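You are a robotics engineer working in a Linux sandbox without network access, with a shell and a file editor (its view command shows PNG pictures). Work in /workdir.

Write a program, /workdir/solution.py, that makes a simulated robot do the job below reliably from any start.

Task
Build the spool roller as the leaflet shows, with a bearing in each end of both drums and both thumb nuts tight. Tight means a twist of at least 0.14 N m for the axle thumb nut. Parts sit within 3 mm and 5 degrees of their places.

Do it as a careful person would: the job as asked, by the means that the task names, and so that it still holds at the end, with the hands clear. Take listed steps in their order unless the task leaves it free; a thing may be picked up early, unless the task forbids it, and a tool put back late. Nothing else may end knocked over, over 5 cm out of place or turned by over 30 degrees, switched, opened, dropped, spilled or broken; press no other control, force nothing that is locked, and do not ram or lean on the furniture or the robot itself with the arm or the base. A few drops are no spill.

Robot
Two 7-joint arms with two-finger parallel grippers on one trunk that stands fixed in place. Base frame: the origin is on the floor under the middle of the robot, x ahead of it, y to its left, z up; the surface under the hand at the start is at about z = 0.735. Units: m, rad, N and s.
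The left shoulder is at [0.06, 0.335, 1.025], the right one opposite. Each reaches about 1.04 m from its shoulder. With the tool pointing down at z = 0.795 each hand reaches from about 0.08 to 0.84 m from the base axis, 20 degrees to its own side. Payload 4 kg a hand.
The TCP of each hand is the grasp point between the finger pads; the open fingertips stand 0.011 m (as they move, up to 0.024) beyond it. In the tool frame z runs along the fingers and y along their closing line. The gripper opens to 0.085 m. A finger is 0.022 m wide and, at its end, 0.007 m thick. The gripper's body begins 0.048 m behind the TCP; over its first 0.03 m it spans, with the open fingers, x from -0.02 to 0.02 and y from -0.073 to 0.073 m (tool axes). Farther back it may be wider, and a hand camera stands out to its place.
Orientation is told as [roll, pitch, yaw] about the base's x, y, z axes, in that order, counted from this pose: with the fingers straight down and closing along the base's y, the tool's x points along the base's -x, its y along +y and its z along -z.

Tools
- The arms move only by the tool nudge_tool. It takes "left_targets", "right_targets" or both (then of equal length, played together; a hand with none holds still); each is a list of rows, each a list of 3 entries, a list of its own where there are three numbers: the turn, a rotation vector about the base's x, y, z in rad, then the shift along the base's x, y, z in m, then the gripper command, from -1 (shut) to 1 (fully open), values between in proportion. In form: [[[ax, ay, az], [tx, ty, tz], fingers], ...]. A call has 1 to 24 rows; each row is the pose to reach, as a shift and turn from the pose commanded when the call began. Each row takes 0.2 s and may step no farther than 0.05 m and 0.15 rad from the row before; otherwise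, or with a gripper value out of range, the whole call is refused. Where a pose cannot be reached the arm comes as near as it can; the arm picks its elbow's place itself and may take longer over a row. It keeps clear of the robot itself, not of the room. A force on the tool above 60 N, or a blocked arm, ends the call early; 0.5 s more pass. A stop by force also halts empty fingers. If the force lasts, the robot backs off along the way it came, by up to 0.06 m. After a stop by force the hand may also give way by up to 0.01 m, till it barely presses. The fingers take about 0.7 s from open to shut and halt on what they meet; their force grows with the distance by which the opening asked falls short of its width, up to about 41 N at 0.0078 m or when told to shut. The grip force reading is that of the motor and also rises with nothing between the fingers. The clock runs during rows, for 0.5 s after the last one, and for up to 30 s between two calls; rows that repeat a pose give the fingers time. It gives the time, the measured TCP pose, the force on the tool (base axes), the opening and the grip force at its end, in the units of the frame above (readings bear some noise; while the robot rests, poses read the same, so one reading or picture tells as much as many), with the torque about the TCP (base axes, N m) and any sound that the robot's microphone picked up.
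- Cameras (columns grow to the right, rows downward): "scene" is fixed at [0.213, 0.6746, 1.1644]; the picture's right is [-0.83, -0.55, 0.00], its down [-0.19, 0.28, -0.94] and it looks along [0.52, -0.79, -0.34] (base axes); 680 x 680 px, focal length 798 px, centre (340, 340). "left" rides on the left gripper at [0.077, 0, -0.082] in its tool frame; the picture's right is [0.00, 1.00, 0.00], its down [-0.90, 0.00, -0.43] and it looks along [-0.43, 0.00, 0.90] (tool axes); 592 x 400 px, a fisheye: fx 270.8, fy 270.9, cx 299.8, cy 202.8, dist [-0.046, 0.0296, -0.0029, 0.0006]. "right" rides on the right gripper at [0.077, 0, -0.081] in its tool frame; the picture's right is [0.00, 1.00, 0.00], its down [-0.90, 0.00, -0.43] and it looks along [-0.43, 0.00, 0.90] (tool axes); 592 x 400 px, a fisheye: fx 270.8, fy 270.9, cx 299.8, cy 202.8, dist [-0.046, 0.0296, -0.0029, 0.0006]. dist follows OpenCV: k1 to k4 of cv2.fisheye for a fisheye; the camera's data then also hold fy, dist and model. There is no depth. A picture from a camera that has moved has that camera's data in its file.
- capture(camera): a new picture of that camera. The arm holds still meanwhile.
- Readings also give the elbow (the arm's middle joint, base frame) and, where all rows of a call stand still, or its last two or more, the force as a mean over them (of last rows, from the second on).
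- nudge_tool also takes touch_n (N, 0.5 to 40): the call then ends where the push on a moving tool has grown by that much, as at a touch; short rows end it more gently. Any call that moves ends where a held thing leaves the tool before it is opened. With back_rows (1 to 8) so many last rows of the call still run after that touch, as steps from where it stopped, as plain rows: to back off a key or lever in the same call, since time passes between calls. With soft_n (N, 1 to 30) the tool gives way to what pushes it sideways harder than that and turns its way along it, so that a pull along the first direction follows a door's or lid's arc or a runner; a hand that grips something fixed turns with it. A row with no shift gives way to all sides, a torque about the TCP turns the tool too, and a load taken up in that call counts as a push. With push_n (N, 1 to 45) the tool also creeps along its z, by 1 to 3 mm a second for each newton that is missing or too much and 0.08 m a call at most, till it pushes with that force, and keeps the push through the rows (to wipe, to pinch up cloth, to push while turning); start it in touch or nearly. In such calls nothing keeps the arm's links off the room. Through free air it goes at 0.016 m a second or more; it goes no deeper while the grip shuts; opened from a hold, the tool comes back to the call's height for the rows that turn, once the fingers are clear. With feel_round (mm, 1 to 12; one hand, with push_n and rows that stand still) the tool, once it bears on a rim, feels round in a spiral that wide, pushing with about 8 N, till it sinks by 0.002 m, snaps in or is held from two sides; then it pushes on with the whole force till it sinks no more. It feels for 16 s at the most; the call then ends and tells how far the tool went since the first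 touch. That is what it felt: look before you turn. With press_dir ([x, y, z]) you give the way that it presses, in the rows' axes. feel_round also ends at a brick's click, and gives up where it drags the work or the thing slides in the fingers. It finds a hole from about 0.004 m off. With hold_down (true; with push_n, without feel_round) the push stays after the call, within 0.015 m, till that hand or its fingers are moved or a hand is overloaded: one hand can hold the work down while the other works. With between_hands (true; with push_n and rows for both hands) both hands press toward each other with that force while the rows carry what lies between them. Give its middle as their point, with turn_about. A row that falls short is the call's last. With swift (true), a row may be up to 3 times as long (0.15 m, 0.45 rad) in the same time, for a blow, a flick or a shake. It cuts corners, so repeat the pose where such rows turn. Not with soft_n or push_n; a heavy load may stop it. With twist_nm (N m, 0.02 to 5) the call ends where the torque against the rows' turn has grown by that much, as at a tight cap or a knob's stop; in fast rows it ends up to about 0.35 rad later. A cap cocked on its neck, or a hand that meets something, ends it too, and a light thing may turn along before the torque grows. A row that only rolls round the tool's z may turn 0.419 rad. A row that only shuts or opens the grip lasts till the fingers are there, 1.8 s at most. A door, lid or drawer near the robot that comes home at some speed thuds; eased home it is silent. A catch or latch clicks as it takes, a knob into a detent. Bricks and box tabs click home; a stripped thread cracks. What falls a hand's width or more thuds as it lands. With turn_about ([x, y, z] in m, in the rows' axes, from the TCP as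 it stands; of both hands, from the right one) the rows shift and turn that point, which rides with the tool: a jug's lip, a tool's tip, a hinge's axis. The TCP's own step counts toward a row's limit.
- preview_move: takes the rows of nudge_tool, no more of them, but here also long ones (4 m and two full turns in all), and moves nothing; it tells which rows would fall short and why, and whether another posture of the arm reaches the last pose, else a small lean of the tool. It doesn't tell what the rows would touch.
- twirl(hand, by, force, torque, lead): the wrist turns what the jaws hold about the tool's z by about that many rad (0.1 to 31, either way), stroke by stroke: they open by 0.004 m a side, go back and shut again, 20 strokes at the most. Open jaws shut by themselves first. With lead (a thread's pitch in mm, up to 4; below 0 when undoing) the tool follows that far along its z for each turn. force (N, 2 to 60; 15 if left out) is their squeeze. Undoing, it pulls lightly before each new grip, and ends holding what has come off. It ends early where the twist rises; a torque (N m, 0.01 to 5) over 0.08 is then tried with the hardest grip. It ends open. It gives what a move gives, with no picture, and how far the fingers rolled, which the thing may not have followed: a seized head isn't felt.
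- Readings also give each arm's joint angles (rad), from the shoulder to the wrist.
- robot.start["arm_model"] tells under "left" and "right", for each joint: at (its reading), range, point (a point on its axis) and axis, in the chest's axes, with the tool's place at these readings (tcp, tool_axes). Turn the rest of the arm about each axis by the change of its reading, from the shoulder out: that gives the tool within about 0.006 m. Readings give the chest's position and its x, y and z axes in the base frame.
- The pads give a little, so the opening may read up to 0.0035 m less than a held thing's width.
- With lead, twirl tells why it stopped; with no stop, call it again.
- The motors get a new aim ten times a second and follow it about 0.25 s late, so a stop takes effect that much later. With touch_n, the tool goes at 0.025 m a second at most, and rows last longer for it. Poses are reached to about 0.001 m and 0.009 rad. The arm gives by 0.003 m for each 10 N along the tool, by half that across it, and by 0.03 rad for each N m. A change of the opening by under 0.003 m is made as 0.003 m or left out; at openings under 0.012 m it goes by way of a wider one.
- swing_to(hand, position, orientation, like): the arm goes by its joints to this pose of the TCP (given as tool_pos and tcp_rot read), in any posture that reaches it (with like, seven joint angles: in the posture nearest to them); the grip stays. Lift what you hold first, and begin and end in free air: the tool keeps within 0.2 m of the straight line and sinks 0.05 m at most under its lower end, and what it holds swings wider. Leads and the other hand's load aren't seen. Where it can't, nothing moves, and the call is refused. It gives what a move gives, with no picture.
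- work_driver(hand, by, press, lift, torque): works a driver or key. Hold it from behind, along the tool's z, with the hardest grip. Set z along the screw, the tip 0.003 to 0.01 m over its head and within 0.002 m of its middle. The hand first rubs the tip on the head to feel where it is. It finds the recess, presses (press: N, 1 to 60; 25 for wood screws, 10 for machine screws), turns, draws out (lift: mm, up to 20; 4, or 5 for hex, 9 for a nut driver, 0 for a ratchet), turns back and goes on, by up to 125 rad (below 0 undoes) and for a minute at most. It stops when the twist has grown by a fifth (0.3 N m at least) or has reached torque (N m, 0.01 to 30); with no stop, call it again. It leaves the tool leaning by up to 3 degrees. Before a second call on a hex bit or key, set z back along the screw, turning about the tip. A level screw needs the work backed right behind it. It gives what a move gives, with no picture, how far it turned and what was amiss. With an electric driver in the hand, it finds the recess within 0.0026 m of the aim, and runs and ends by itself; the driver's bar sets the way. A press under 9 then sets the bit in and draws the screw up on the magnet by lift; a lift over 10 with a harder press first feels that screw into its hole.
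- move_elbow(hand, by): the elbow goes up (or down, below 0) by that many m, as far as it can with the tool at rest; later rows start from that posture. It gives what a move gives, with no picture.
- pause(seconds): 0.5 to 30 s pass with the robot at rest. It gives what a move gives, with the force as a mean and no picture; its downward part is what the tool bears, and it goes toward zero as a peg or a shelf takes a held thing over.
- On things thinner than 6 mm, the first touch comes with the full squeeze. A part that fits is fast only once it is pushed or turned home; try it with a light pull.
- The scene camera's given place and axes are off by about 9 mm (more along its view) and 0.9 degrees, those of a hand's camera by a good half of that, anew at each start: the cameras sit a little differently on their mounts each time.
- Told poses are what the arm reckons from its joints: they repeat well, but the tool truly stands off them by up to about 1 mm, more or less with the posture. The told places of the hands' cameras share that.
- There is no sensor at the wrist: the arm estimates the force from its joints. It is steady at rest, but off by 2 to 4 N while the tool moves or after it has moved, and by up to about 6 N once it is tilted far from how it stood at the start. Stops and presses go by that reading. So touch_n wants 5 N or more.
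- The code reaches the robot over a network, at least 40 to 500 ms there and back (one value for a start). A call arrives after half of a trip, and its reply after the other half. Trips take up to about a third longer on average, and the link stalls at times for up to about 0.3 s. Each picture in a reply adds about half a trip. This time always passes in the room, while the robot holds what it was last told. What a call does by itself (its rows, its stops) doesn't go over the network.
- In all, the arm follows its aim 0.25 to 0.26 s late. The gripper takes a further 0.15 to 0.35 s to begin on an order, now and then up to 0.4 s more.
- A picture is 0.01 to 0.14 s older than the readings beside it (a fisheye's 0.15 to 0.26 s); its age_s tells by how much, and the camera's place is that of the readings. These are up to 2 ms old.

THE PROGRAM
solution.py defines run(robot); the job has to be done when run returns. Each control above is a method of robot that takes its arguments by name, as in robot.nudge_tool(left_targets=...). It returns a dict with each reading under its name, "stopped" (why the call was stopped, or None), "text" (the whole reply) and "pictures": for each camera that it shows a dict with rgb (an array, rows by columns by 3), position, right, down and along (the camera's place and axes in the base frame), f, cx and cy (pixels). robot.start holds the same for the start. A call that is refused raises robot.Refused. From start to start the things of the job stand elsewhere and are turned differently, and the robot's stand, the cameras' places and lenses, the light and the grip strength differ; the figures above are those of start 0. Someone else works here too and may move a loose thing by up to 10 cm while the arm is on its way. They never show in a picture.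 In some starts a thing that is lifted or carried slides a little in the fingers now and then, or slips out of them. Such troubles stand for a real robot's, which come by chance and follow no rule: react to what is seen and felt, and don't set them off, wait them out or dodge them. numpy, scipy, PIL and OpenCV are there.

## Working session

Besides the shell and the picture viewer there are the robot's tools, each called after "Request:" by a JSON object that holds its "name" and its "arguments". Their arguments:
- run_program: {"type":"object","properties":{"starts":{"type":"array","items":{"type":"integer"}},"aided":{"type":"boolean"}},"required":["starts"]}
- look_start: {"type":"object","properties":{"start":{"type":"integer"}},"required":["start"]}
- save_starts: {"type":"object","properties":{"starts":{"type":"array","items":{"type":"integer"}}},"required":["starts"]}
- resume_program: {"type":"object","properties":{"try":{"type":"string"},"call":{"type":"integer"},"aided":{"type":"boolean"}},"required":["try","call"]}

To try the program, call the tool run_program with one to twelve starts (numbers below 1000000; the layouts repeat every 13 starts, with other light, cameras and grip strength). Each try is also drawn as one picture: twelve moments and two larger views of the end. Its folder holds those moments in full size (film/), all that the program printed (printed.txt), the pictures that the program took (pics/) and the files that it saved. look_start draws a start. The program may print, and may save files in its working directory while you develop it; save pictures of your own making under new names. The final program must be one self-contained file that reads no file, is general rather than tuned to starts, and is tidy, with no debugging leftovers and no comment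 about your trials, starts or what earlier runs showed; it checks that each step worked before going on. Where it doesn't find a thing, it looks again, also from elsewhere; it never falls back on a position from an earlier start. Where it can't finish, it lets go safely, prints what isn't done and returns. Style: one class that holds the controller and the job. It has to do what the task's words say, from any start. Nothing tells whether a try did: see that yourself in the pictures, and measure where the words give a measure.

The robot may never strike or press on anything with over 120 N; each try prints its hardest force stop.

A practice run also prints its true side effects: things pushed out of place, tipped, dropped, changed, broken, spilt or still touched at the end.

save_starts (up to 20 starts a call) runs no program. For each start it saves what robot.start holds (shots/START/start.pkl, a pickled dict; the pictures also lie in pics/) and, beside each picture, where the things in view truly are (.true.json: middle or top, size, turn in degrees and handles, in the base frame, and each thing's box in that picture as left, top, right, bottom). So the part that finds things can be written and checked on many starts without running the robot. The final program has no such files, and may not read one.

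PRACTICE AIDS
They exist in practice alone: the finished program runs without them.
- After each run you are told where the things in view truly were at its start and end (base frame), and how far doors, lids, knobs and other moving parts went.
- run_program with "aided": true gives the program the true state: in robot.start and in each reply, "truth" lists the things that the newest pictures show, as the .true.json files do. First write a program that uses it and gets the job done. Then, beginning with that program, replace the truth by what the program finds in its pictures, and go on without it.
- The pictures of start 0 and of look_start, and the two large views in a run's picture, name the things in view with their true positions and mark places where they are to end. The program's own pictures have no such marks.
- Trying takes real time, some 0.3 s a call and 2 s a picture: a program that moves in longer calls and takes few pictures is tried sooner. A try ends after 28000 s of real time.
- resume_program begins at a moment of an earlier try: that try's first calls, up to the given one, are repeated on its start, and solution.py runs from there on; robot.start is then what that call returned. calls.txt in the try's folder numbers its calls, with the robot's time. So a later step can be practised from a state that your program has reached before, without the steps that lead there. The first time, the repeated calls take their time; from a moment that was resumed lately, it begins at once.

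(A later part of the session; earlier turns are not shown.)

```bash
cd /workdir && sed -n 1,380p src/e_builder.py
```

```text
# ---------------------------------------------------------------- the controller and the job

class RollerBuilder:
    """A failed attempt at anything raises RuntimeError; the step is then made safe and tried again."""

    def __init__(self, robot):
        self.robot, self.reading, self.cameras = robot, robot.start, robot.start["pictures"]
        self.aim = {hand: self.tool(hand) for hand in HANDS}
        self.opening = {hand: 0.085 for hand in HANDS}
        self.mount = {hand: np.linalg.inv(self.tool(hand)) @ camera_pose(self.cameras[hand]) for hand in HANDS}
        self.held = {hand: None for hand in HANDS}
        self.steadying = None
        self.board, self.stands, self.bad_spots = new_thing("board"), NO_SOLIDS, NO_SOLIDS
        self.base, self.workplace = new_thing("axle cheek"), np.eye(4)
        self.seats = [SimpleNamespace(name=name if len(places) == 1 else f"{name} {number}", kind=kind,
                                      place=np.array([x, 0, z]) * MM, part=None, tight=False, done=False)
                      for name, kind, places, z in STEPS for number, x in enumerate(places, 1)]
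        self.parts = [new_thing(kind) for kind in MODELS for seat in self.seats if seat.kind == kind]

    # ------------------------------------------------------------ the arms

    def tool(self, hand):
        rotation = Rotation.from_euler("xyz", self.reading[hand + "_tcp_rot"]).as_matrix()
        return frame(self.reading[hand + "_tool_pos"], rotation @ np.diag([-1.0, 1.0, -1.0]))

    def width(self, hand):
        return self.reading[hand + "_grip_width"]

    def note(self, reading):
        """Takes a reading in, and with it where the held parts are, if they are still held."""
        self.reading = reading
        for hand, part in self.held.items():
            if part is not None:
                part.pose = self.tool(hand) @ np.linalg.inv(part.grip)
                if self.width(hand) < 5 * MM:
                    self.held[hand] = None
                    self.forget(part)
                    raise RuntimeError(f"the {part.kind} slipped out of the {hand} hand")

    def follow(self, hand, poses, turning=0.14, **stops):
        """Moves through the poses; False if the robot stopped on the way."""
        rows = []
        for start, end in zip([self.aim[hand]] + poses, poses):
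            twist = twist_between(start, end)
            count = 1 + int(max(np.linalg.norm(twist[:3]) / 0.042, np.linalg.norm(twist[3:]) / turning))
            rows += [nudged(start, twist * (k + 1) / count) for k in range(count)]
        fingers = float(np.clip(self.opening[hand] / 0.0425 - 1, -1, 1))
        for first in range(0, len(rows), 24):
            twists = [twist_between(self.aim[hand], row) for row in rows[first:first + 24]]
            targets = [[twist[3:].tolist(), twist[:3].tolist(), fingers] for twist in twists]
            self.reading = self.robot.nudge_tool(**{hand + "_targets": targets}, **stops)
            aim = nudged(self.aim[hand], twists[-1])
            stopped = self.reading["stopped"] or not near(aim, self.tool(hand), 15 * MM, 0.08)
            self.aim.update({side: self.tool(side) for side in HANDS} if stopped else {hand: aim})
            self.note(self.reading)
            if stopped:
                return False
        return True

    def feel(self, hand, pose, force):
        """Moves gently toward the pose; False if it meets something, which it takes two touches to tell."""
        for _ in range(5):
            before = self.tool(hand)
            if self.follow(hand, [pose], touch_n=force) or near(pose, self.tool(hand), 2.5 * MM):
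                return True
            if near(before, self.tool(hand), 3 * MM):
                break
        return False

    def set_fingers(self, hand, opening):
        self.opening[hand] = opening
        self.follow(hand, [self.aim[hand]])

    def grasp(self, hand, width, what, slack=7.5 * MM):
        self.set_fingers(hand, 0)
        if not width - slack < self.width(hand) < width + 2.5 * MM:
            raise RuntimeError(f"the {hand} hand didn't get hold of the {what}")

    def release(self, hand):
        self.held[hand] = None
        self.set_fingers(hand, max(self.width(hand), 0.02) + 12 * MM)

    def load_balls(self, part, grip):
        return as_balls(placed(part.solids, np.linalg.inv(grip)))

    def body(self, hand):
        """The hand and what it holds, as balls in the tool frame."""
        part, balls = self.held[hand], hand_balls(round(self.opening[hand] or self.width(hand), 3))
        return balls if part is None else np.vstack([balls, self.load_balls(part, part.grip)])

    def hand_in_place(self, hand):
        return placed(hand_solids(self.width(hand)), self.tool(hand))

    def things(self, *excluded):
        return [thing for thing in [self.base] + self.parts
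                if thing.pose is not None and not any(thing is other for other in excluded)]

    def obstacles(self, *excluded):
        """The table, the board and all that stands on them."""
        return np.vstack([TABLE_TOP, placed(np.vstack([self.board.solids, LEAFLET]), self.board.pose), self.stands,
                          all_solids(self.things(*excluded, *self.held.values()))])

    def way(self, hand, pose):
        """The direct way if that is clear and in reach, and else one through a pose in which the arm is at ease."""
        solids, balls = np.vstack([self.obstacles(), self.hand_in_place(OTHER[hand])]), self.body(hand)
        for stops in ([], [AT_EASE[hand]], [PARKED[hand]]):
            legs = [route(hand, a, b, balls, solids) for a, b in zip([self.aim[hand]] + stops, stops + [pose])]
            if None not in legs:
                return sum(legs, [])
        raise RuntimeError(f"the {hand} hand finds no clear way")

    def unwind(self, hand):
        """High above everything, takes the arm back into an easy posture."""
        axes = self.aim[hand][:3, :3]
        self.follow(hand, self.way(hand, frame(ALOFT[hand] + WRIST * (UP + axes[:, 2]), axes)))
        if self.reading["stopped"] or self.aim[hand][2, 3] < ALOFT[hand][2] - 0.05:
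            raise RuntimeError(f"the {hand} hand can't get up to unwind its wrist")
        self.reading = self.robot.swing_to(hand=hand, position=ALOFT[hand].tolist(), orientation=[0.0, 0.0, np.pi],
                                           like=EASY_JOINTS)
        self.aim[hand] = self.tool(hand)
        self.note(self.reading)

    def go(self, hand, pose):
        """A wrist that has turned over on the way runs into its limits; it is then unwound."""
        arrived = self.follow(hand, self.way(hand, pose))
        roll, bend, spin = self.reading[hand + "_joint angles"][4:]
        if not self.reading["stopped"] and (not arrived or abs(roll) > 2.3 or bend < 0 and abs(spin) > 2.6):
            self.unwind(hand)
            arrived = self.follow(hand, self.way(hand, pose))
        if not arrived:
            raise RuntimeError(f"the {hand} hand was stopped on its way")

    def travel(self, hand, pose):
        """Brings the hand to a pose in free air, with the other hand out of the way and the elbow up."""
        if self.steadying != OTHER[hand]:
            self.park(OTHER[hand])
        self.go(hand, pose)
        droop = arm_joints(hand, pose)[0][2] - self.reading[hand + "_elbow"][2]
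        if droop > 0.06:
            self.note(self.robot.move_elbow(hand=hand, by=float(droop)))
        self.aim[hand] = self.tool(hand)

    def park(self, hand):
        pose = raised(PARKED[hand], self.body(hand))
        if not near(pose, self.aim[hand], 10 * MM):
            self.go(hand, pose)

    def rise(self, hand, way=UP):
        pose = raised(self.aim[hand], self.body(hand), way)
        if pose[2, 3] > self.aim[hand][2, 3] + 2 * MM and not self.feel(hand, pose, 15):
            raise RuntimeError(f"the {hand} hand is held back")

    def approach(self, hand, pose, what):
        if not self.feel(hand, pose, 8):
            raise RuntimeError(f"the {hand} hand met something on its way to the {what}")

    # ------------------------------------------------------------ looking

    def view_of(self, picture, pose):
        return SimpleNamespace(picture=picture, pose=pose, hands=np.vstack([self.hand_in_place(h) for h in HANDS]))

    def look(self, hand):
        self.note(self.robot.pause(seconds=0.5))
        return self.view_of(self.robot.capture(camera=hand)["pictures"][hand], self.tool(hand) @ self.mount[hand])

    def watch(self, point, unlike=()):
        """A slanting look at the point, from another side than the views that it is to be unlike."""
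        def dislike(pose):
            view = SimpleNamespace(picture=self.cameras[side], pose=pose @ self.mount[side])
            sight = unit(point - view.pose[:3, 3])
            alike = max((sight @ unit(point - other.pose[:3, 3]) for other in unlike), default=0)
            blockers = np.vstack([placed(hand_solids(self.width(side)), pose), others])
            hidden = 1 - unhidden(view, point + MM * circle(14, 8)[0], blockers).mean()
            effort = twist_between(self.aim[side], pose)
            return (10 * hidden + 40 * max(alike - 0.85, 0) + 20 * max(-sight[2] - 0.8, 0)
                    + 2 * np.linalg.norm(effort[:3]) + 0.5 * np.linalg.norm(effort[3:]))

        solids, choices = self.obstacles(), []
        others = solids[2:][distances(point[None], solids[2:])[0] > 12 * MM]
        for side in HANDS:
            if side != self.steadying:
                if self.held[side] is None:
                    self.opening[side] = max(self.opening[side], 0.04)
                poses = [raised(frame(point - turn(np.radians(azimuth) * UP)[:, 0] * ahead, pointing(azimuth, tilt)),
                                self.body(side))
                         for azimuth, (tilt, ahead) in product(AZIMUTHS, ((37, 0.18), (37, 0.12), (10, 0.02)))]
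                poses = [shifted(pose, 12 * MM * UP) for pose in poses if np.isfinite(strain(side, pose))]
                choices.append((*cheapest(side, poses, self.body(side), solids, dislike), side))
        cost, pose, side = min(choices, key=lambda choice: choice[0])
        if pose is None:
            raise RuntimeError("no hand can look at that place")
        self.travel(side, pose)
        return self.look(side)

    def refit(self, thing, view, reaches, **changes):
        trial = copy_of(thing, **changes)
        fit([trial], [view], all_solids(self.things(thing)), reaches)
        return trial

    def measure(self, thing, view):
        """Brings the thing's pose up to date; if the view doesn't show it about there, it counts as lost."""
        trial = self.refit(thing, view, (10, 5, 3, 2))
        if trial.match < 0.45 and trial.expected.sum() > 10:
            self.forget(thing)
            raise RuntimeError(f"the {thing.kind} is no longer where it was")
        thing.pose = trial.pose

    def measure_held(self, hand, view):
        """Finds how the part sits in the fingers: shifted a little across them, or slid down."""
        part, axes = self.held[hand], leaning(azimuth_of(hand, self.aim[hand]), 0)
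        turns = (0.3, 1 if part.kind in ("bearing", "nut") else 5, 0.3)
        across, down = (self.refit(part, view, (12, 6, 3, 2), leeway=leeway_of(shift, turns, axes))
                        for shift in ((3, 0.4, 0.05), (0.05, 0.4, 4)))
        best = down if down.pose[2, 3] < part.pose[2, 3] - 1.8 * MM and down.match > 0.95 * across.match else across
        if best.match < 0.35:
            raise RuntimeError(f"the {part.kind} has turned in the fingers")
        part.pose, part.grip = best.pose, np.linalg.inv(best.pose) @ self.tool(hand)

    def forget(self, thing):
        thing.last_seen, thing.pose = thing.pose[:3, 3], None

    def adopt(self, thing, found):
        settle(found, self.board)
        thing.pose, thing.leeway = found.pose, found.leeway
        lift = thing.pose[2, 3] - BOARD - thing.height / 2
        if thing.stand and abs(lift - thing.stand) < 1 * MM:
            self.stands = np.vstack([self.stands, placed(STANDS[thing.kind], thing.pose)])

    def examine(self, thing, pose, views=()):
        """Finds out how the thing lies near that pose, once two views show it; False if it isn't there."""
        point, views, others = pose[:3, 3], list(views), all_solids(self.things(thing))
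        length = heading(pose[:3, 0] if thing.colour == ORANGE else pose[:3, 2])
        for count in (2, 3, 4):
            while len(views) < count:
                views.append(self.watch(point, unlike=views))
            found = identify(thing, point, length, views, self.board, others)
            if not convincing(found, others):
                return False
            if (found.matched.sum(1) > 8).sum() > 1:
                break
        self.adopt(thing, found)
        return True

    def search(self, thing):
        """Looks for a thing, first from three sides where it was last seen and then all over the table."""
        last_seen, views = np.r_[getattr(thing, "last_seen", self.board.pose[:3, 3])[:2], BOARD], []
        spots = list(apply(self.board.pose, list(product((-0.4, -0.2, 0, 0.2, 0.4), (0.06, -0.1, -0.28), [0]))))
        for spot in sorted([last_seen] * 3 + spots, key=lambda spot: np.linalg.norm(spot - last_seen)):
            if min(np.linalg.norm((spot - shoulder)[:2]) for shoulder in SHOULDER.values()) < 0.9:
                views.append(self.watch(spot, unlike=views[-2:]))
                for found in find_things(thing, views[-1:], self.board, self.things())[:3]:
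                    if self.examine(thing, found.pose, views[-1:]):
                        return

    def take_stock(self, seat, afresh):
        """Makes sure of where the roller and a part for the seat are; afresh, of where everything is."""
        for thing in self.things(seat.part, *self.held.values()) if afresh else ():
            if not self.examine(thing, thing.pose):
                self.forget(thing)
        for thing in [self.base] + self.parts:
            if thing.pose is None and (afresh or thing.kind in (seat.kind, self.base.kind)):
                self.search(thing)
        for kind in (self.base.kind, seat.kind):
            if not any(thing.kind == kind for thing in self.things()):
                raise RuntimeError(f"no {kind} is to be seen")

    def calibrate(self, hand):
        """Turns the hand round above the parts, which tells how its camera sits; gives the views."""
        for shift in (0.0, -0.06, 0.06):
            spot = self.board.pose[:3, 3] + (0, 0.09 * SIDE[hand] + shift, 0.14)
            away = (spot - SHOULDER[hand]) * (1, 1, 0)
            spot -= unit(away) * max(np.linalg.norm(away) - 0.66, 0)
            stops = [frame(spot, pointing(SIDE[hand] * azimuth, 0)) for azimuth in (-165, -125, -55, 15)]
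            stops += [frame(spot + (0.02, SIDE[hand] * y, 0.01), pointing(-20 * SIDE[hand], 37)) for y in (-0.03, 0.11)]
            views = []
            for pose in stops:
                self.travel(hand, pose)
                views.append(self.look(hand))
            correction = camera_correction(views, self.board)
            if correction is not None:
                self.mount[hand] = self.mount[hand] @ correction
                return [copy_of(view, pose=view.pose @ correction) for view in views]
        raise RuntimeError(f"the {hand} camera doesn't make out the parts")

    def survey(self):
        views = [self.view_of(picture, camera_pose(picture)) for picture in self.cameras.values()]
        self.board = find_board(views)
        views = self.calibrate("left") + self.calibrate("right")
        fit([self.board], views, NO_SOLIDS, (25, 12, 6, 3, 2))
        for kind in ("axle cheek", "loose cheek", "drum", "bearing", "nut"):
            wanted = [thing for thing in [self.base] + self.parts if thing.kind == kind]
            for thing, found in zip(wanted, find_things(wanted[0], views, self.board, self.things())):
                self.adopt(thing, found)
        if self.base.pose is not None:
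            self.workplace = self.base.pose

    # ------------------------------------------------------------ moving parts

    def plan_placing(self, hand, part, grip, goals, hold):
        """The cost and the tool's pose for letting the part go at, or as near above as it can, one of the goals."""
        balls, solids = hand_balls(hold[2] * MM), self.obstacles(part)
        beneath = np.vstack([solids[:2], solids[np.linalg.norm(solids[:, :2] - goals[0][:2, 3], axis=1) < 3 * MM]])
        on_axle = max(BOARD + (AXLE_TIP - 1.5) * MM - goals[0][2, 3] + part.height / 2, 0)
        for lift in np.arange(0, min(on_axle, 25 * MM) + 1e-6, 0.5 * MM):
            if gaps(hand, shifted(goals[0] @ grip, lift * UP), balls, beneath).min() > 1.1 * MM:
                poses = [shifted(goal @ grip, lift * UP) for goal in goals]
                return cheapest(hand, poses, np.vstack([balls, hand_balls((hold[2] + 12) * MM)]), solids,
                                lambda pose: np.linalg.norm(twist_between(self.aim[hand], pose)[3:]) * (part is self.held[hand]),
                                [self.load_balls(part, grip)])
        return np.inf, None

    def plan_move(self, parts, goals, tilts, hands=HANDS, rough_hold=None):
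        """The best way to take one of the parts to one of the goal poses, or None.

        A rough hold takes a small part as a lump, whichever way it lies.
        """
        best = SimpleNamespace(cost=np.inf)
        rolls = (0, 3, -3, 6, -6, 10, -10) if parts and parts[0].colour == ORANGE else (0,)
        for part, roll, (tilt, cost), flip in product(parts, rolls, tilts.items(), (1, -1)):
            poses, hold = (spun(part.pose[:3, 3]), rough_hold) if rough_hold else (same_poses(part), hold_of(part))
            lean = tilt_of(poses[0])
            last_tilt = tilt + flip * (lean - tilt_of(goals[0]))
            if not -42 < last_tilt < 63 or (flip < 0 and len(poses) > 1 and lean == 0):
                continue
            rotation = turn([np.radians(roll), 0, 0]) @ pointing(90 - 90 * flip, tilt + flip * lean)
            rests = [(pose, floor_under(self.board, pose[:3, 3]) - drop) for pose, drop in ((poses[0], 0), (goals[0], 4 * MM))]
            grip_cost, grip = design_grip(hold, rotation, rests)
            cost += grip_cost + ((last_tilt - tilt) / 90) ** 2 + (roll / 5) ** 2
            for hand in hands if cost < best.cost else ():
                balls = np.vstack([hand_balls(hold[2] * MM), hand_balls((hold[2] + 16) * MM)])
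                pick_cost, pick = cheapest(hand, [pose @ grip for pose in poses], balls, self.obstacles(part),
                                           load=[self.load_balls(part, grip)])
                if cost + pick_cost < best.cost:
                    total = cost + pick_cost + self.plan_placing(hand, part, grip, goals, hold)[0]
                    if total < best.cost:
                        best = SimpleNamespace(cost=total, hand=hand, part=part, grip=grip, pick=pick, hold=hold)
        return best if np.isfinite(best.cost) else None

    def pick(self, move):
        hand, part, width = move.hand, move.part, move.hold[2] * MM
        part.pose, part.hold = move.pick @ np.linalg.inv(move.grip), move.hold
        part.leeway = leeway_of((8, 8, 0.05), (0.02, 0.02, 10 if part.colour == ORANGE else 0.02))
        if not is_level(part.pose):
            part.leeway = leeway_of((4, 4, 0.3), (2, 2, 3))
        rough = move.hold in ROUGH_HOLDS
        self.opening[hand] = width + 16 * MM
        self.travel(hand, raised(move.pick, self.body(hand)))
        for height in (35 * MM, 0):
            if not rough:
                self.measure(part, self.look(hand))
            pose = part.pose @ move.grip
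            self.follow(hand, [shifted(pose, max(self.aim[hand][2, 3] - pose[2, 3], height) * UP)])
            self.approach(hand, shifted(pose, height * UP), part.kind)
        self.grasp(hand, width, part.kind, (21 if rough else 7.5) * MM)
        part.grip = np.linalg.inv(part.pose) @ self.tool(hand)
        self.held[hand] = part
        self.rise(hand)

    def free_spots(self, part, lean, hands=HANDS):
        """Poses with that lean in which the part can rest in the open, and be taken again by one of the hands."""
        def easy(pose):
            return min(cheapest(hand, [pose @ FROM_TOP], hand_balls(0.04), solids)[0] for hand in HANDS) < 2

        spots = np.array(list(product(np.arange(0.46, 0.75, 0.02), np.arange(-0.3, 0.31, 0.02), [BOARD])))
        size, solids = np.linalg.norm(part.solids[:, :6], axis=1).max(), self.obstacles(part)
        floors = floor_under(self.board, spots[:, None] + circle(size + 15 * MM, 8)[0])
        room = distances(spots, np.vstack([solids[2:], self.bad_spots])).min(1) - size
        reaches = {hand: np.linalg.norm((spots - SHOULDER[hand])[:, :2], axis=1) for hand in HANDS}
        costs = np.maximum(*reaches.values()) + 5 * np.maximum(0.06 - room, 0)
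        costs[(np.ptp(floors, axis=1) > 0) | (np.min([reaches[hand] for hand in hands], 0) > 0.68)] = np.inf
        spots[:, 2] = floors[:, 0] + (part.radius if lean == 90 else part.height / 2)
        poses = [pose for spot in spots[np.argsort(costs)[:24:3]] for pose in spun(spot, lean)]
        return list(filter(easy, poses)) or poses if lean == 90 else poses

    def set_down(self, hand, goals):
        part = self.held[hand]
        cost, pose = self.plan_placing(hand, part, part.grip, goals, part.hold)
        if pose is None:
```

```bash
cd /workdir && sed -n 381,740p src/e_builder.py
```

```text
            raise RuntimeError(f"there is no place to put the {part.kind} down")
        self.travel(hand, raised(pose, self.body(hand)))
        self.feel(hand, shifted(pose, -1 * MM * UP), 6)
        if self.tool(hand)[2, 3] > pose[2, 3] + max(15 * MM, part.height / 2):
            self.bad_spots = np.vstack([self.bad_spots, placed(part.solids, pose @ np.linalg.inv(part.grip))])
            raise RuntimeError(f"the {part.kind} met something as it was put down")
        self.release(hand)
        self.rise(hand)
        if not self.examine(part, part.pose):
            self.forget(part)
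            raise RuntimeError(f"the {part.kind} didn't stay where it was put")

    def put_back(self):
        for hand, part in self.held.items():
            if part is not None:
                self.set_down(hand, self.free_spots(part, 90 * round(tilt_of(part.pose) / 90)))

    def rearrange(self, parts, hands):
        """Sets a part down where the hands take it more easily, as far the right way up as one grip can turn it."""
        kind = parts[0].kind
        ways = [(lean, None) for lean in {"nut": (0, 90, 180), "loose cheek": (0,)}.get(kind, (0, 180, 90))]
        for lean, rough_hold in ways + [(0, hold) for hold in ROUGH_HOLDS if kind in ("bearing", "nut")]:
            choices = [(self.plan_move([part], goals, TURNING_TILTS, HANDS, rough_hold), goals)
                       for part in parts for goals in [self.free_spots(part, lean, hands)]]
            move, goals = min(choices, key=lambda choice: choice[0].cost if choice[0] else np.inf)
            if move:
                self.pick(move)
                return self.set_down(move.hand, goals)
        raise RuntimeError(f"no hand can take the {kind}")

    def fetch(self, seat, goals, tilts, hands=HANDS):
        """Takes a part for the seat in a grip that can bring it to a goal; gives the hand."""
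        for hand in hands:
            if self.held[hand] is not None:
                return hand
        self.put_back()
        parts = [part for part in self.things() if part.kind == seat.kind]
        for _ in range(5):
            move = self.plan_move([part for part in parts if right_way_up(part)], goals, tilts, hands)
            if move:
                self.pick(move)
                return move.hand
            self.rearrange(parts, hands)
        raise RuntimeError(f"no grip brings a {seat.kind} to its place")

    # ------------------------------------------------------------ fitting parts

    def seat_poses(self, seat, azimuths=AZIMUTHS, lift=0.0):
        pose = self.base.pose @ frame(seat.place + lift * UP)
        return [pose] if seat.kind == "loose cheek" else spun(pose[:3, 3], 0, azimuths)

    def fitting_pose(self, hand, goals):
        part = self.held[hand]
        cost, pose = self.plan_placing(hand, part, part.grip, goals, part.hold)
        if pose is None:
            raise RuntimeError(f"the {part.kind} can't be brought to its place in this grip")
        return pose

    def sight(self, hand, above):
        """A look from beside the pose, from where the hand and its load hide least of the roller."""
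        def hiddenness(pose):
            view = SimpleNamespace(picture=self.cameras[hand], pose=pose @ self.mount[hand])
            mine = np.vstack([hand_solids(self.width(hand)), placed(part.solids, np.linalg.inv(part.grip))])
            return 10 * (1 - unhidden(view, outline, np.vstack([placed(mine, pose), other])).mean())

        part, other = self.held[hand], self.hand_in_place(OTHER[hand])
        outline = apply(self.base.pose, self.base.edges[::5, :3])
        poses = [above] + [shifted(above, offset) for offset in circle(45 * MM, 8)[0]]
        cost, pose = cheapest(hand, poses, self.body(hand), np.vstack([self.obstacles(), other]), hiddenness)
        self.travel(hand, above if pose is None else pose)
        return self.look(hand)

    def line_up(self, hand, goals):
        """Measures the held part and the roller in one picture; gives the pose at which to let the part go."""
        view = self.sight(hand, raised(self.fitting_pose(hand, goals()), self.body(hand)))
        self.measure(self.base, view)
        self.measure_held(hand, view)
        return self.fitting_pose(hand, goals())

    def lower_onto_axle(self, hand, seat, goals):
        """Just above the axle's tip, the arm's lag is made up for; a part that lands on the tip is tried again."""
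        part = self.held[hand]
        for offset in [np.zeros(3), np.zeros(3), *circle(1.2 * MM, 3)[0]]:
            pose = shifted(self.line_up(hand, goals), offset)
            self.travel(hand, raised(pose, self.body(hand)))
            tip = apply(self.base.pose, AXLE_TIP * MM * UP)[2] + part.height / 2
            released = (pose @ np.linalg.inv(part.grip))[2, 3]
            poised = shifted(pose, (tip + 4 * MM - released) * UP)
            if self.feel(hand, poised, 6):
                lag = twist_between(self.tool(hand), poised) * (1, 1, 0, 1, 1, 1)
                last = shifted(pose, -3 * MM * UP * (released < goals()[0][2, 3] + 0.2 * MM))
                if not self.follow(hand, [nudged(poised, lag), nudged(last, lag)], touch_n=6):
                    self.feel(hand, nudged(last, lag), 6)
            if part.pose[2, 3] < released + max(1.5 * MM, 0.4 * (tip - released)):
                seat.part = part
                return
            if part.pose[2, 3] > tip + 1 * MM:
                part.grip = np.linalg.inv(shifted(part.pose, (tip - part.pose[2, 3]) * UP)) @ self.tool(hand)
            self.rise(hand)
        raise RuntimeError(f"the {part.kind} doesn't go onto its axle")

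    def check_seat(self, seat):
        """Looks how high the part sits on its axle; True if it is home."""
        part, views = seat.part, []
        part.pose = self.base.pose @ frame(seat.place)
        lifts = np.arange(0, (AXLE_TIP + 12) * MM - seat.place[2], 4 * MM)
        for _ in range(2):
            views.append(self.watch(part.pose[:3, 3] + part.height / 2 * UP, views))
            self.measure(self.base, views[-1])
            home = self.base.pose @ frame(seat.place)
            best = max((self.refit(part, views[-1], (4, 2, 2), pose=shifted(home, lift * UP), leeway=ON_AXLE)
                        for lift in lifts), key=evidence)
            if best.match > 0.4:
                part.pose = best.pose
                if best.pose[2, 3] < home[2, 3] + 2.2 * MM:
                    return True
        if best.match <= 0.4:
            seat.part = None
            self.forget(part)
            raise RuntimeError(f"the {part.kind} isn't on its axle")
        return False

    def join(self, seat):
        self.base.solids = np.vstack([self.base.solids, placed(seat.part.solids, frame(seat.place))])
        self.base.edges = np.vstack([self.base.edges, placed_edges(seat.part.edges, frame(seat.place))])
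        self.parts = [part for part in self.parts if part is not seat.part]
        seat.done = True

    def press_home(self, seat):
        """Presses a part that has stuck on its axle down with the fingertips."""
        part, choices = seat.part, []
        opening = 0.022 if part.kind == "drum" else 0.013
        top = part.pose[:3, 3] + (part.height / 2 + 2 * MM) * UP
        poses = [frame(top, pointing(azimuth, tilt)) @ frame((11 * MM * (tilt > 0), 0, -fingertip(opening)))
                 for azimuth, tilt in product(AZIMUTHS, (0, 15, 30))]
        for hand in HANDS:
            choices.append((*cheapest(hand, poses, hand_balls(opening), self.obstacles(part)), hand))
        cost, pose, hand = min(choices, key=lambda choice: choice[0])
        if pose is None:
            raise RuntimeError(f"no hand can press the {part.kind} home")
        self.opening[hand] = opening
        self.travel(hand, raised(pose, self.body(hand)))
        depth = part.pose[2, 3] - self.seat_poses(seat)[0][2, 3] + 8 * MM
        self.feel(hand, shifted(pose, -depth * UP), 12)
        self.rise(hand)

    def fit_plain_part(self, seat):
        if seat.part is None:
            hand = self.fetch(seat, self.seat_poses(seat), FITTING_TILTS[seat.kind])
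            self.lower_onto_axle(hand, seat, lambda: self.seat_poses(seat))
            self.release(hand)
            self.rise(hand)
        if not self.check_seat(seat):
            self.press_home(seat)
            raise RuntimeError(f"the {seat.kind} had stuck on its axle")

    # ------------------------------------------------------------ the thumb nuts

    def plan_stroke(self, seat):
        """The hand, its tilt and grip, and the azimuths, clockwise, through which it can turn the nut."""
        home = self.seat_poses(seat)[0]
        hand = "left" if home[1, 3] > self.base.pose[1, 3] else "right"
        balls, solids, strokes = hand_balls(0.036), self.obstacles(seat.part), []
        facing = heading(home[:3, 3] - SHOULDER[hand])
        for tilt in (0, 12, 20, 28):
            cost, grip = design_grip(HOLDS["nut"], pointing(0, tilt), [(home, home[2, 3] - 7.5 * MM)])
            load = [self.load_balls(MODELS["nut"], grip)]
            azimuths = [facing + swing for swing in range(150, -151, -STROKE_STEP)]
            usable = [np.isfinite(cheapest(hand, [pose @ grip], balls, solids, load=load)[0])
                      for pose in self.seat_poses(seat, azimuths)]
            runs = [[azimuth for azimuth, _ in run] for good, run in groupby(zip(azimuths, usable), lambda pair: pair[1]) if good]
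            strokes += [SimpleNamespace(hand=hand, tilt=tilt, grip=grip, azimuths=run) for run in runs if len(run) > 5]
        if not strokes:
            raise RuntimeError("no hand can turn the nut where the roller stands")
        return max(strokes, key=lambda stroke: 10 * len(stroke.azimuths) - stroke.tilt)

    def steady(self, seat, stroke):
        """Holds the drum on the other axle, clear of the hand that turns, and keeps it from drifting."""
        hand = OTHER[stroke.hand]
        self.opening[hand] = 0.056
        middle = apply(self.base.pose, (-seat.place[0], 0, 35 * MM))
        swept = [placed(hand_solids(0.036), pose @ stroke.grip) for pose in self.seat_poses(seat, stroke.azimuths[::3])]
        poses = [frame(middle, pointing(azimuth, tilt)) @ frame((0, 0, -12 * MM))
                 for azimuth, tilt in product(AZIMUTHS, (50, 58, 66))]
        balls = np.vstack([hand_balls(0.038), hand_balls(0.056)])
        cost, pose = cheapest(hand, poses, balls, np.vstack([self.obstacles()] + swept), straight=True)
        if pose is None:
            raise RuntimeError("no hand can hold the roller")
        self.travel(hand, raised(pose, balls, -pose[:3, 2]))
        grip = np.linalg.inv(self.base.pose) @ pose
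        self.measure(self.base, self.look(hand))
        pose = self.base.pose @ grip
        self.follow(hand, [raised(pose, balls, -pose[:3, 2])])
        self.steadying = hand
        self.approach(hand, pose, "drum")
        self.grasp(hand, 30 * MM, "drum")
        if not near(self.workplace, self.base.pose, 20 * MM, 0.3):
            self.workplace = self.base.pose
        drift = apply(self.base.pose, -seat.place) - apply(self.workplace, -seat.place)
        self.follow(hand, [shifted(pose, -drift)])
        self.base.pose = shifted(self.base.pose, -drift)

    def stop_steadying(self):
        hand = self.steadying
        if hand is not None:
            self.set_fingers(hand, 0.056)
            self.rise(hand, -self.aim[hand][:3, 2])
            self.steadying = None

    def twists(self, hand, unloaded):
        """The twist on the nut, as the turning hand feels it and as the steadying hand does."""
        holder = OTHER[hand]
        push = np.subtract(self.reading[holder + "_force"], unloaded[holder + "_force"])
        lever = self.tool(holder)[:3, 3] - self.tool(hand)[:3, 3]
        return self.reading[hand + "_torque"][2] - unloaded[hand + "_torque"][2], -np.cross(lever, push)[2]

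    def turn_nut(self, hand, nut, grip, azimuths):
        """Turns the nut in the fingers through the azimuths, following its thread; False if it resists."""
        unloaded, home = self.reading, self.base.pose[2, 3] + STEPS[-1][3] * MM
        for first in range(1, len(azimuths), 4):
            poses = []
            for azimuth in azimuths[first:first + 4]:
                nut.pose[2, 3] = max(nut.pose[2, 3] - PITCH * STROKE_STEP / 360, home)
                poses += spun(nut.pose[:3, 3], 0, [azimuth])
            arrived = self.follow(hand, [pose @ grip for pose in poses], twist_nm=0.6)
            push = np.subtract(self.reading[hand + "_force"], unloaded[hand + "_force"])
            if not arrived or self.twists(hand, unloaded)[1] > 0.12 or np.hypot(*push[:2]) > 6:
                return False
        return True

    def regrip_nut(self, seat, stroke, azimuth):
        """Takes the nut anew at that azimuth, and keeps this end of the roller from drifting."""
        hand, nut = stroke.hand, seat.part
        if self.opening[hand] == 0:
            self.set_fingers(hand, 0.036)
        start = azimuth_of(hand, self.aim[hand])
        azimuths = np.linspace(start, azimuth, 2 + int(abs(azimuth - start) / (7.5 if stroke.tilt else 22)))
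        poses = [pose @ stroke.grip for pose in spun(nut.pose[:3, 3], 0, azimuths)]
        self.follow(hand, poses[:1])
        if not self.follow(hand, poses[1:], turning=0.14 if stroke.tilt else 0.4):
            raise RuntimeError(f"the {hand} hand can't turn back round the nut")
        self.grasp(hand, HOLDS["nut"][2] * MM, "nut")
        drift = (nut.pose[:3, 3] - apply(self.workplace, seat.place)) * (1, 1, 0)
        nut.pose = shifted(nut.pose, -drift)
        self.follow(hand, [shifted(poses[-1], -drift)])

    def tighten(self, seat, stroke):
        """Turns the nut a little, the fingers closing across the roller, which bears that best; gives the twist."""
        start = max(stroke.azimuths[:-4], key=lambda a: abs(leaning(a - 18, 0)[:, 0] @ self.base.pose[:3, 0]))
        self.regrip_nut(seat, stroke, start)
        unloaded, felt = self.reading, []
        for pose in spun(seat.part.pose[:3, 3], 0, start - np.arange(3, 37, 3)):
            self.follow(stroke.hand, [pose @ stroke.grip])
            felt.append(np.mean(self.twists(stroke.hand, unloaded)))
        return sorted(felt)[-3]

    def start_nut(self, seat, stroke):
        """Sets a nut on the axle's tip and gives it its first turn."""
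        def on_tip():
            return self.seat_poses(seat, stroke.azimuths[:3], (AXLE_TIP + 7) * MM - seat.place[2])

        for part in self.things(self.base, *self.held.values()):
            if not self.examine(part, part.pose):
                self.forget(part)
                raise RuntimeError("a nut is no longer where it was")
        hand = self.fetch(seat, on_tip(), {stroke.tilt: 0}, [stroke.hand])
        self.steady(seat, stroke)
        self.lower_onto_axle(hand, seat, on_tip)
        self.held[hand], seat.part.pose = None, on_tip()[0]
        start = azimuth_of(hand, self.aim[hand])
        self.turn_nut(hand, seat.part, seat.part.grip, [azimuth for azimuth in stroke.azimuths if azimuth < start + 5])

    def return_to_nut(self, seat, stroke):
        self.steady(seat, stroke)
        self.opening[stroke.hand] = 0.036
        seat.part.pose[:2, 3] = apply(self.base.pose, seat.place)[:2]
        pose = spun(seat.part.pose[:3, 3], 0, stroke.azimuths[:1])[0] @ stroke.grip
        self.travel(stroke.hand, raised(pose, self.body(stroke.hand)))
        self.approach(stroke.hand, pose, "nut")

    def fit_nut(self, seat):
        stroke = self.plan_stroke(seat)
        if seat.part is None:
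            self.start_nut(seat, stroke)
        elif not (self.check_seat(seat) and seat.tight):
            self.return_to_nut(seat, stroke)
        else:
            return
        hand, nut, free, seat.tight = stroke.hand, seat.part, True, False
        for _ in range(4 + 250 // len(stroke.azimuths)):
            self.set_fingers(hand, 0.036)
            if seat.tight:
                break
            self.measure(self.base, self.look(hand))
            nut.pose[:2, 3] = apply(self.base.pose, seat.place)[:2]
            if free:
                self.regrip_nut(seat, stroke, stroke.azimuths[0])
                free = self.turn_nut(hand, nut, stroke.grip, stroke.azimuths)
            else:
                twist, free = self.tighten(seat, stroke), True
                seat.tight = twist > 0.6 * TIGHT and (twist + self.tighten(seat, stroke)) / 2 > TIGHT
        self.make_safe()
        if not (self.check_seat(seat) and seat.tight):
            raise RuntimeError("the nut isn't tight yet")

    # ------------------------------------------------------------ the job

    def make_safe(self):
        """Lets go of the roller and leaves both hands above the parts."""
        for hand in sorted(HANDS, key=lambda hand: hand == self.steadying):
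            if hand == self.steadying:
                self.stop_steadying()
                continue
            if self.held[hand] is None and self.opening[hand] == 0:
                self.release(hand)
            self.rise(hand)

    def complete(self, seat):
        for attempt in range(12):
            try:
                self.make_safe()
                if self.base.pose is not None:
                    self.put_back()
                self.take_stock(seat, afresh=attempt % 3 == 2)
                (self.fit_nut if seat.kind == "nut" else self.fit_plain_part)(seat)
                self.join(seat)
                return print(f"{seat.name}: in place")
            except (RuntimeError, self.robot.Refused) as trouble:
                print(f"{seat.name}: {trouble}")
        raise RuntimeError(f"gave up on the {seat.name}")

    def build(self):
        try:
            self.survey()
            for seat in self.seats:
                self.complete(seat)
        except (RuntimeError, self.robot.Refused) as trouble:
            print(trouble)
        for _ in range(3):
            try:
                self.make_safe()
                self.put_back()
                for hand in HANDS:
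                    self.park(hand)
                break
            except (RuntimeError, self.robot.Refused) as trouble:
                print(trouble)
        missing = [seat.name for seat in self.seats if not seat.done]
        print("Not done: " + ", ".join(missing) if missing else "The spool roller is built.")


def run(robot):
    RollerBuilder(robot).build()
```

```bash
cd /workdir && cat src/z_dev.py mock.py t30.py ev.sh lg.sh sv.py; ls; ls runs | tail -20
```

```text
# ==== DEV ONLY ====
import pickle, sys, time, traceback, os
np.set_printoptions(suppress=True, precision=4, linewidth=220)
_LOG = open("dev.log", "w", buffering=1)
_SHOTS = []
_print = print
def _log(*a): _print(*a, file=_LOG)
def print(*a): _print(*a); _log("PRINT", *a)
def _ptxt(hand, T):
    az = azimuth_of(hand, T); d = turn(np.radians(az) * UP)[:, 0]
    return "%s az %.0f tilt %.0f" % (np.round(T[:3, 3], 4), az, np.degrees(np.arctan2(T[:3, 2] @ d, -T[2, 2])))
class Dev(RollerBuilder):
    truth = None
    drop_due = False
    def follow(self, hand, poses, turning=0.14, **stops):
        goal = poses[-1] if poses else self.aim[hand]
        if self.drop_due and self.held[hand] is not None and sys._getframe(1).f_code.co_name == "go" and self.rng.uniform() < CHANCE:
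            self.drop_due -= 1; share = self.rng.choice([0, self.rng.uniform(), self.rng.uniform(), 1]); n = int(round(share * len(poses)))
            if poses[:n]: RollerBuilder.follow(self, hand, poses[:n])
            _log("    INJECTED DROP at", _ptxt(hand, self.aim[hand]), "share %.2f" % share)
            self.opening[hand] = self.width(hand) + 0.009
            RollerBuilder.follow(self, hand, (poses[n:] + [goal] * 5)[:5], 0.14)
            self.opening[hand] = 0
            poses = [self.aim[hand]] * 4
        try:
            return RollerBuilder.follow(self, hand, poses, turning, **stops)
        finally:
            r = self.reading; e = twist_between(goal, self.tool(hand))
            _log("  %6.1f %-9s %s %s err %s %.3f w %.1f f %.0f F %s Tz %.2f %s %s" % (r["time"], sys._getframe(1 + (sys._getframe(1).f_code.co_name == "feel")).f_code.co_name[:9], hand[0], _ptxt(hand, self.tool(hand)), np.round(e[:3] * 1e3, 1), np.linalg.norm(e[3:]), self.width(hand) * 1e3, r[hand + "_finger_force"], r[hand + "_force"], r[hand + "_torque"][2],
                 (r["stopped"] or "")[:110], {k: v for k, v in r.items() if not k.startswith(("left", "right", "chest")) and k not in ("text", "time", "stopped", "truth", "pictures", "arm_model")} or ""))
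    def look(self, hand):
        self.note(self.robot.pause(seconds=0.5))
        r = self.robot.capture(camera=hand); self.truth = r.get("truth")
        v = self.view_of(r["pictures"][hand], self.tool(hand) @ self.mount[hand])
        _SHOTS.append(dict(view=v, hand=hand, truth=self.truth, things=[copy_of(t) for t in self.things()], board=self.board.pose, tool=self.tool(hand), mount=self.mount[hand]))
        _log("  look #%d %s (%s) elbow %s q %s" % (len(_SHOTS) - 1, hand, sys._getframe(1).f_code.co_name, self.reading[hand + "_elbow"], self.reading[hand + "_joint angles"]))
        return v
    def vs_truth(self, thing):
        names = {"bearing": "drum bearing", "drum": "roller drum", "nut": "axle thumb nut"}
        c = [t for t in self.truth or [] if t["name"] == names.get(thing.kind, thing.kind)]
        if not c or thing.pose is None: return ""
        p = apply(thing.pose, (0, -0.004 * (thing.colour == ORANGE), 0.0445 * (thing.kind == "axle cheek")))
        t = min(c, key=lambda t: np.linalg.norm(p - t["centre"]))
        return "TRUE err %s tilt %s yaw %s" % (np.round((p - t["centre"]) * 1e3, 1), t["tilt"], t["yaw"])
    def show(self, tag, thing, before=None):
        if thing.pose is None: return _log("    ", tag, thing.kind, None)
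        d = "" if before is None else "moved %s %s" % (np.round(twist_between(before, thing.pose)[:3] * 1e3, 1), np.round(np.degrees(twist_between(before, thing.pose)[3:]), 1))
        _log("    %s %s match %.2f at %s lean %.1f yaw %.1f %s %s" % (tag, thing.kind, thing.match, np.round(thing.pose[:3, 3], 4), tilt_of(thing.pose), heading(thing.pose[:3, 0]), d, self.vs_truth(thing)))
    def refit(self, thing, view, reaches, **changes):
        t = RollerBuilder.refit(self, thing, view, reaches, **changes); self.trials.append(t); return t
    trials = []
    def measure(self, thing, view):
        before = thing.pose; _SHOTS[-1]["things"] = [copy_of(t) for t in self.things()]
        try: RollerBuilder.measure(self, thing, view); _SHOTS[-1]["things"] = [copy_of(t) for t in self.things()]
        finally: self.show("measure" if thing.pose is not None else "MISSED", self.trials[-1], before)
    def measure_held(self, hand, view):
        part = self.held[hand]; before = part.pose
        try: RollerBuilder.measure_held(self, hand, view); _SHOTS[-1]["things"] = [copy_of(t) for t in self.things()]
        finally:
            for t in self.trials[-2:]: self.show("held" if t.pose is part.pose else " (no)", t, before)
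    def adopt(self, thing, found):
        RollerBuilder.adopt(self, thing, found); thing.match = found.match; self.show("adopt", thing)
    def check_seat(self, seat):
        ok = None
        try: ok = RollerBuilder.check_seat(self, seat); return ok
        finally:
            n = len(np.arange(0, (AXLE_TIP + 12) * MM - seat.place[2], 4 * MM))
            if self.base.pose is not None: self.show("seat %s" % ok, max(self.trials[-n:], key=evidence), self.base.pose @ frame(seat.place))
            _SHOTS[-1]["things"] = [copy_of(t) for t in self.things()]
    def plan_move(self, parts, goals, tilts, hands=HANDS, rough_hold=None):
        t = time.process_time(); m = RollerBuilder.plan_move(self, parts, goals, tilts, hands, rough_hold)
        _log("    plan %.1fs to lean %.0f%s" % (time.process_time() - t, tilt_of(goals[0]), " ROUGH" * bool(rough_hold)), m and ("%s %s cost %.2f %s point %s" % (m.part.kind, m.hand, m.cost, _ptxt(m.hand, m.pick), np.round(apply(np.linalg.inv(m.grip), np.multiply(m.hold[0], MM)) * 1e3, 1))))
        return m
    def plan_stroke(self, seat):
        s = RollerBuilder.plan_stroke(self, seat); _log("    stroke", s.hand, s.tilt, round(s.azimuths[0]), round(s.azimuths[-1])); return s
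    def twists(self, hand, unloaded):
        t = RollerBuilder.twists(self, hand, unloaded); _log("    twists %.2f %.2f" % t); return t
    def unwind(self, hand):
        _log("    UNWIND", hand, self.reading[hand + "_joint angles"])
        RollerBuilder.unwind(self, hand); _log("    UNWOUND", _ptxt(hand, self.tool(hand)), self.reading[hand + "_joint angles"], self.reading["stopped"])
    def complete(self, seat):
        if seat.done: return
        _log("==", seat.name)
        if not RESUME:
            self.note(self.robot.pause(seconds=0.5))
            pickle.dump({k: v for k, v in vars(self).items() if k not in ("robot", "rng")}, open("state_%s.pkl" % seat.name.replace(" ", "_"), "wb"))
            _log("STATE", seat.name, self.reading["time"])
        if not hasattr(self, "rng"): self.rng = np.random.default_rng(SEED + int(self.cameras["scene"]["rgb"].sum()) % 100000)
        self.drop_due = DROPS.count(seat.kind)
        if seat.name == STOP_AT: raise RuntimeError("dev stop")
        if not seat.done: RollerBuilder.complete(self, seat)
    def survey(self):
        if not RESUME: RollerBuilder.survey(self)
STOP_AT = None
DROPS, SEED, RESUME, CHANCE = (), 0, None, 0.55
def run(robot):
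    if RESUME:
        b = Dev.__new__(Dev); b.__dict__.update(pickle.load(open(RESUME, "rb"))); b.robot = robot
        _log("RESUMED", b.reading["time"], robot.start["time"])
    else: b = Dev(robot)
    try: b.build()
    except Exception:
        _log(traceback.format_exc()); _print(traceback.format_exc()[-700:])
    finally:
        _log("END", b.reading["time"], "cpu", time.process_time())
        for s in _SHOTS: s["view"].picture = {k: v for k, v in s["view"].picture.items()}
        pickle.dump(_SHOTS, open("shots.pkl", "wb"))
import pickle, sys, numpy as np
import core
from core import *
np.set_printoptions(suppress=True, precision=4, linewidth=200)
class _U(pickle.Unpickler):
    pass
def shots(run): return pickle.load(open(f'runs/{run}/shots.pkl','rb'))
class R:
    class Refused(Exception): pass
def builder(run, k=-1):
    S=shots(run); s=S[k]
    r=R(); r.start=pickle.load(open('shots/0/start.pkl','rb'))
    b=RollerBuilder(r); b.board=new_thing('board', s['board'])
    b.base=s['things'][0]; b.parts=s['things'][1:]
    b.mount[s['hand']]=s['mount']
    for p in b.parts:
        if p.stand and abs(p.pose[2,3]-BOARD-p.height/2-p.stand)<1e-3: b.stands=np.vstack([b.stands,placed(STANDS[p.kind],p.pose)])
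    return b,S
def ptxt(hand,T):
    if T is None: return None
    az = azimuth_of(hand, T); d = turn(np.radians(az) * UP)[:, 0]
    return "%s az %.0f tilt %.0f" % (np.round(T[:3, 3], 4), az, np.degrees(np.arctan2(T[:3, 2] @ d, -T[2, 2])))
"""kinematic test of fetch for dropped parts"""
import sys, time, collections
from mock import *
class Kin(RollerBuilder):
    def tool(self, hand): return self.aim[hand] if hasattr(self,'aim') else RollerBuilder.tool(self,hand)
    def width(self, hand): return self.opening[hand] or (self.held[hand].hold[2]*MM if self.held[hand] is not None else 0.02)
    def follow(self, hand, poses, turning=0.14, **stops):
        if poses: self.aim[hand]=poses[-1]
        p=self.held[hand]
        if p is not None: p.pose=self.aim[hand]@np.linalg.inv(p.grip)
        return True
    def go(self, hand, pose): self.follow(hand, self.way(hand,pose))
    def travel(self, hand, pose):
        if self.steadying != OTHER[hand]: self.park(OTHER[hand])
        self.go(hand,pose)
    def look(self, hand): return None
    def measure(self, thing, view): pass
    def grasp(self, hand, width, what, slack=0): self.opening[hand]=0
    def examine(self, thing, pose, views=()):
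        lean=90*round(tilt_of(pose)/90)
        if thing.kind!='nut' and lean==180: lean=0
        z=floor_under(self.board,pose[:3,3])+(thing.radius if lean==90 else thing.height/2)
        self.steps.append('%d(%.0fmm)'%(lean,(pose[2,3]-z)*1e3))
        thing.pose=frame(np.r_[pose[:2,3],z], pose[:3,:3] if thing.colour==ORANGE else leaning(heading(pose[:3,2]),lean)); return True
def scene(run, stage):
    S=shots(run); s=S[12]
    r=R(); r.start=pickle.load(open('shots/0/start.pkl','rb'))
    b=Kin(r); b.board=new_thing('board', s['board']); b.base=copy_of(s['things'][0]); parts=[copy_of(t) for t in s['things'][1:]]
    b.parts=parts; b.aim=dict(PARKED); b.opening={h:0.04 for h in HANDS}
    for p in parts:
        if p.stand: b.stands=np.vstack([b.stands,placed(STANDS[p.kind],p.pose)])
    for seat in b.seats:
        if seat.name==stage: break
        seat.part=[p for p in b.parts if p.kind==seat.kind][0]; b.join(seat)
    return b,seat
rng=np.random.default_rng(int(sys.argv[3]) if len(sys.argv)>3 else 0)
stage=sys.argv[1]; N=int(sys.argv[2]); res=collections.Counter()
for run in ('018_start18','018_start17','018_start24'):
    import mock; _S=shots(run); shots=lambda r,_S=_S:_S
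    for n in range(N):
        b,seat=scene(run,stage); b.steps=[]
        same=[p for p in b.parts if p.kind==seat.kind]; part=same[0]; b.parts=[p for p in b.parts if p.kind!=seat.kind or p is part]
        while True:
            xy=b.board.pose[:2,3]+rng.uniform(-1,1,2)*(0.2,0.33); az=rng.uniform(0,360)
            lean=rng.choice({'nut':[0,90,180,61,110],'bearing':[0,0,90,90,25,50],'drum':[90,90,0],'loose cheek':[0]}[seat.kind])
            h=part.radius*abs(np.sin(np.radians(lean)))+part.height/2*abs(np.cos(np.radians(lean)))
            part.pose=frame(np.r_[xy,floor_under(b.board,np.r_[xy,0])+h],leaning(az,lean))
            balls=as_balls(placed(part.solids,part.pose))
            if (distances(balls[:,:3],b.obstacles(part))-balls[:,3:]).min()>-(1.5 if seat.kind=='loose cheek' else 0.3)*MM: break
        p0=part.pose; t=time.process_time()
        try:
            if seat.kind=='nut':
                st=b.plan_stroke(seat); goals=b.seat_poses(seat, st.azimuths[:3], (AXLE_TIP + 7) * MM - seat.place[2])
                hand=b.fetch(seat,goals,{st.tilt:0},[st.hand])
            else:
                goals=b.seat_poses(seat); hand=b.fetch(seat,goals,FITTING_TILTS[seat.kind])
            b.travel(hand,raised(b.fitting_pose(hand,goals),b.body(hand))); out='ok'
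        except RuntimeError as e: out=str(e)
        res[(lean,out,len(b.steps))]+=1
        if out!='ok' or len(b.steps)>2: print(run[-2:],np.round(p0[:3,3],3),'az %.0f lean %d'%(az,lean),b.steps,out,'room %.0f'%(1e3*(distances(balls[:,:3],b.obstacles(part)[2:])-balls[:,3:]).min()),'%.1fs'%(time.process_time()-t))
    shots=mock.shots
for k in sorted(res): print(k,res[k])
#!/bin/bash
# ev.sh run : events only
r=${1:-$(ls runs | tail -1)}; grep -E "PRINT|plan|adopt|MISS|INJ|UNW|DRAG|Error|seat " runs/$r/dev.log | sed -E 's/ +/ /g; s/\[ /[/g' | uniq | cut -c1-${W:-150} | head -${2:-45}
#!/bin/bash
# lg.sh run "seat name" [nlines] [skip]
awk -v s="== $2" 'index($0,s)==1{f=1} f' runs/$1/dev.log | sed -E 's/ elbow \[.*//; s/stopped in row ([0-9]+) \([a-z]+ hand\): the force on the tool changed.*/TOUCH/; s/ +/ /g; s/\[ /[/g' | cut -c1-${W:-175} | tail -n +$((${4:-0}+1)) | head -n ${3:-60}
# sv.py run k1 k2 ... [sc=2] [box=x0,y0,x1,y1] [raw=1] [cols=2]
from mock import *
import dv
a=[x for x in sys.argv[2:] if '=' not in x]; o=dict(x.split('=') for x in sys.argv[2:] if '=' in x)
S=shots(sys.argv[1]); box=eval(o['box']) if 'box' in o else None; ims=[]
for k in a:
    s=S[int(k)]
    ims.append(dv.overlay(s['view'],[] if 'raw' in o else s['things'],sc=float(o.get('sc',2)),box=box,hand='hand' in o))
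dv.sheet(ims,int(o.get('cols',2)))
__pycache__
build.sh
core.py
d10.npy
dv.py
ev.sh
geo.py
last.sh
lg.sh
lib.py
m1.py
mock.py
mont.py
mounts.pkl
pics
rs.sh
runs
shots
show.py
slips.py
solution.py
src
src_bak1
start0
summ.py
sv.py
t1.py
t10.py
t11.py
t12.py
t13.py
t14.py
t2.py
t20.py
t21.py
t3.py
t30.py
t31.py
t32.py
t4.py
t5.py
t6.py
t7.py
t8.py
t9.py
tw.py
v
017_start19
017_start20
018_start17
018_start18
018_start20
018_start24
019_start18
019_start20
019_start24
020_start17
020_start18
020_start20
021_start40
021_start41
021_start42
021_start47
021_start48
021_start51
022_start47
023_start40
```

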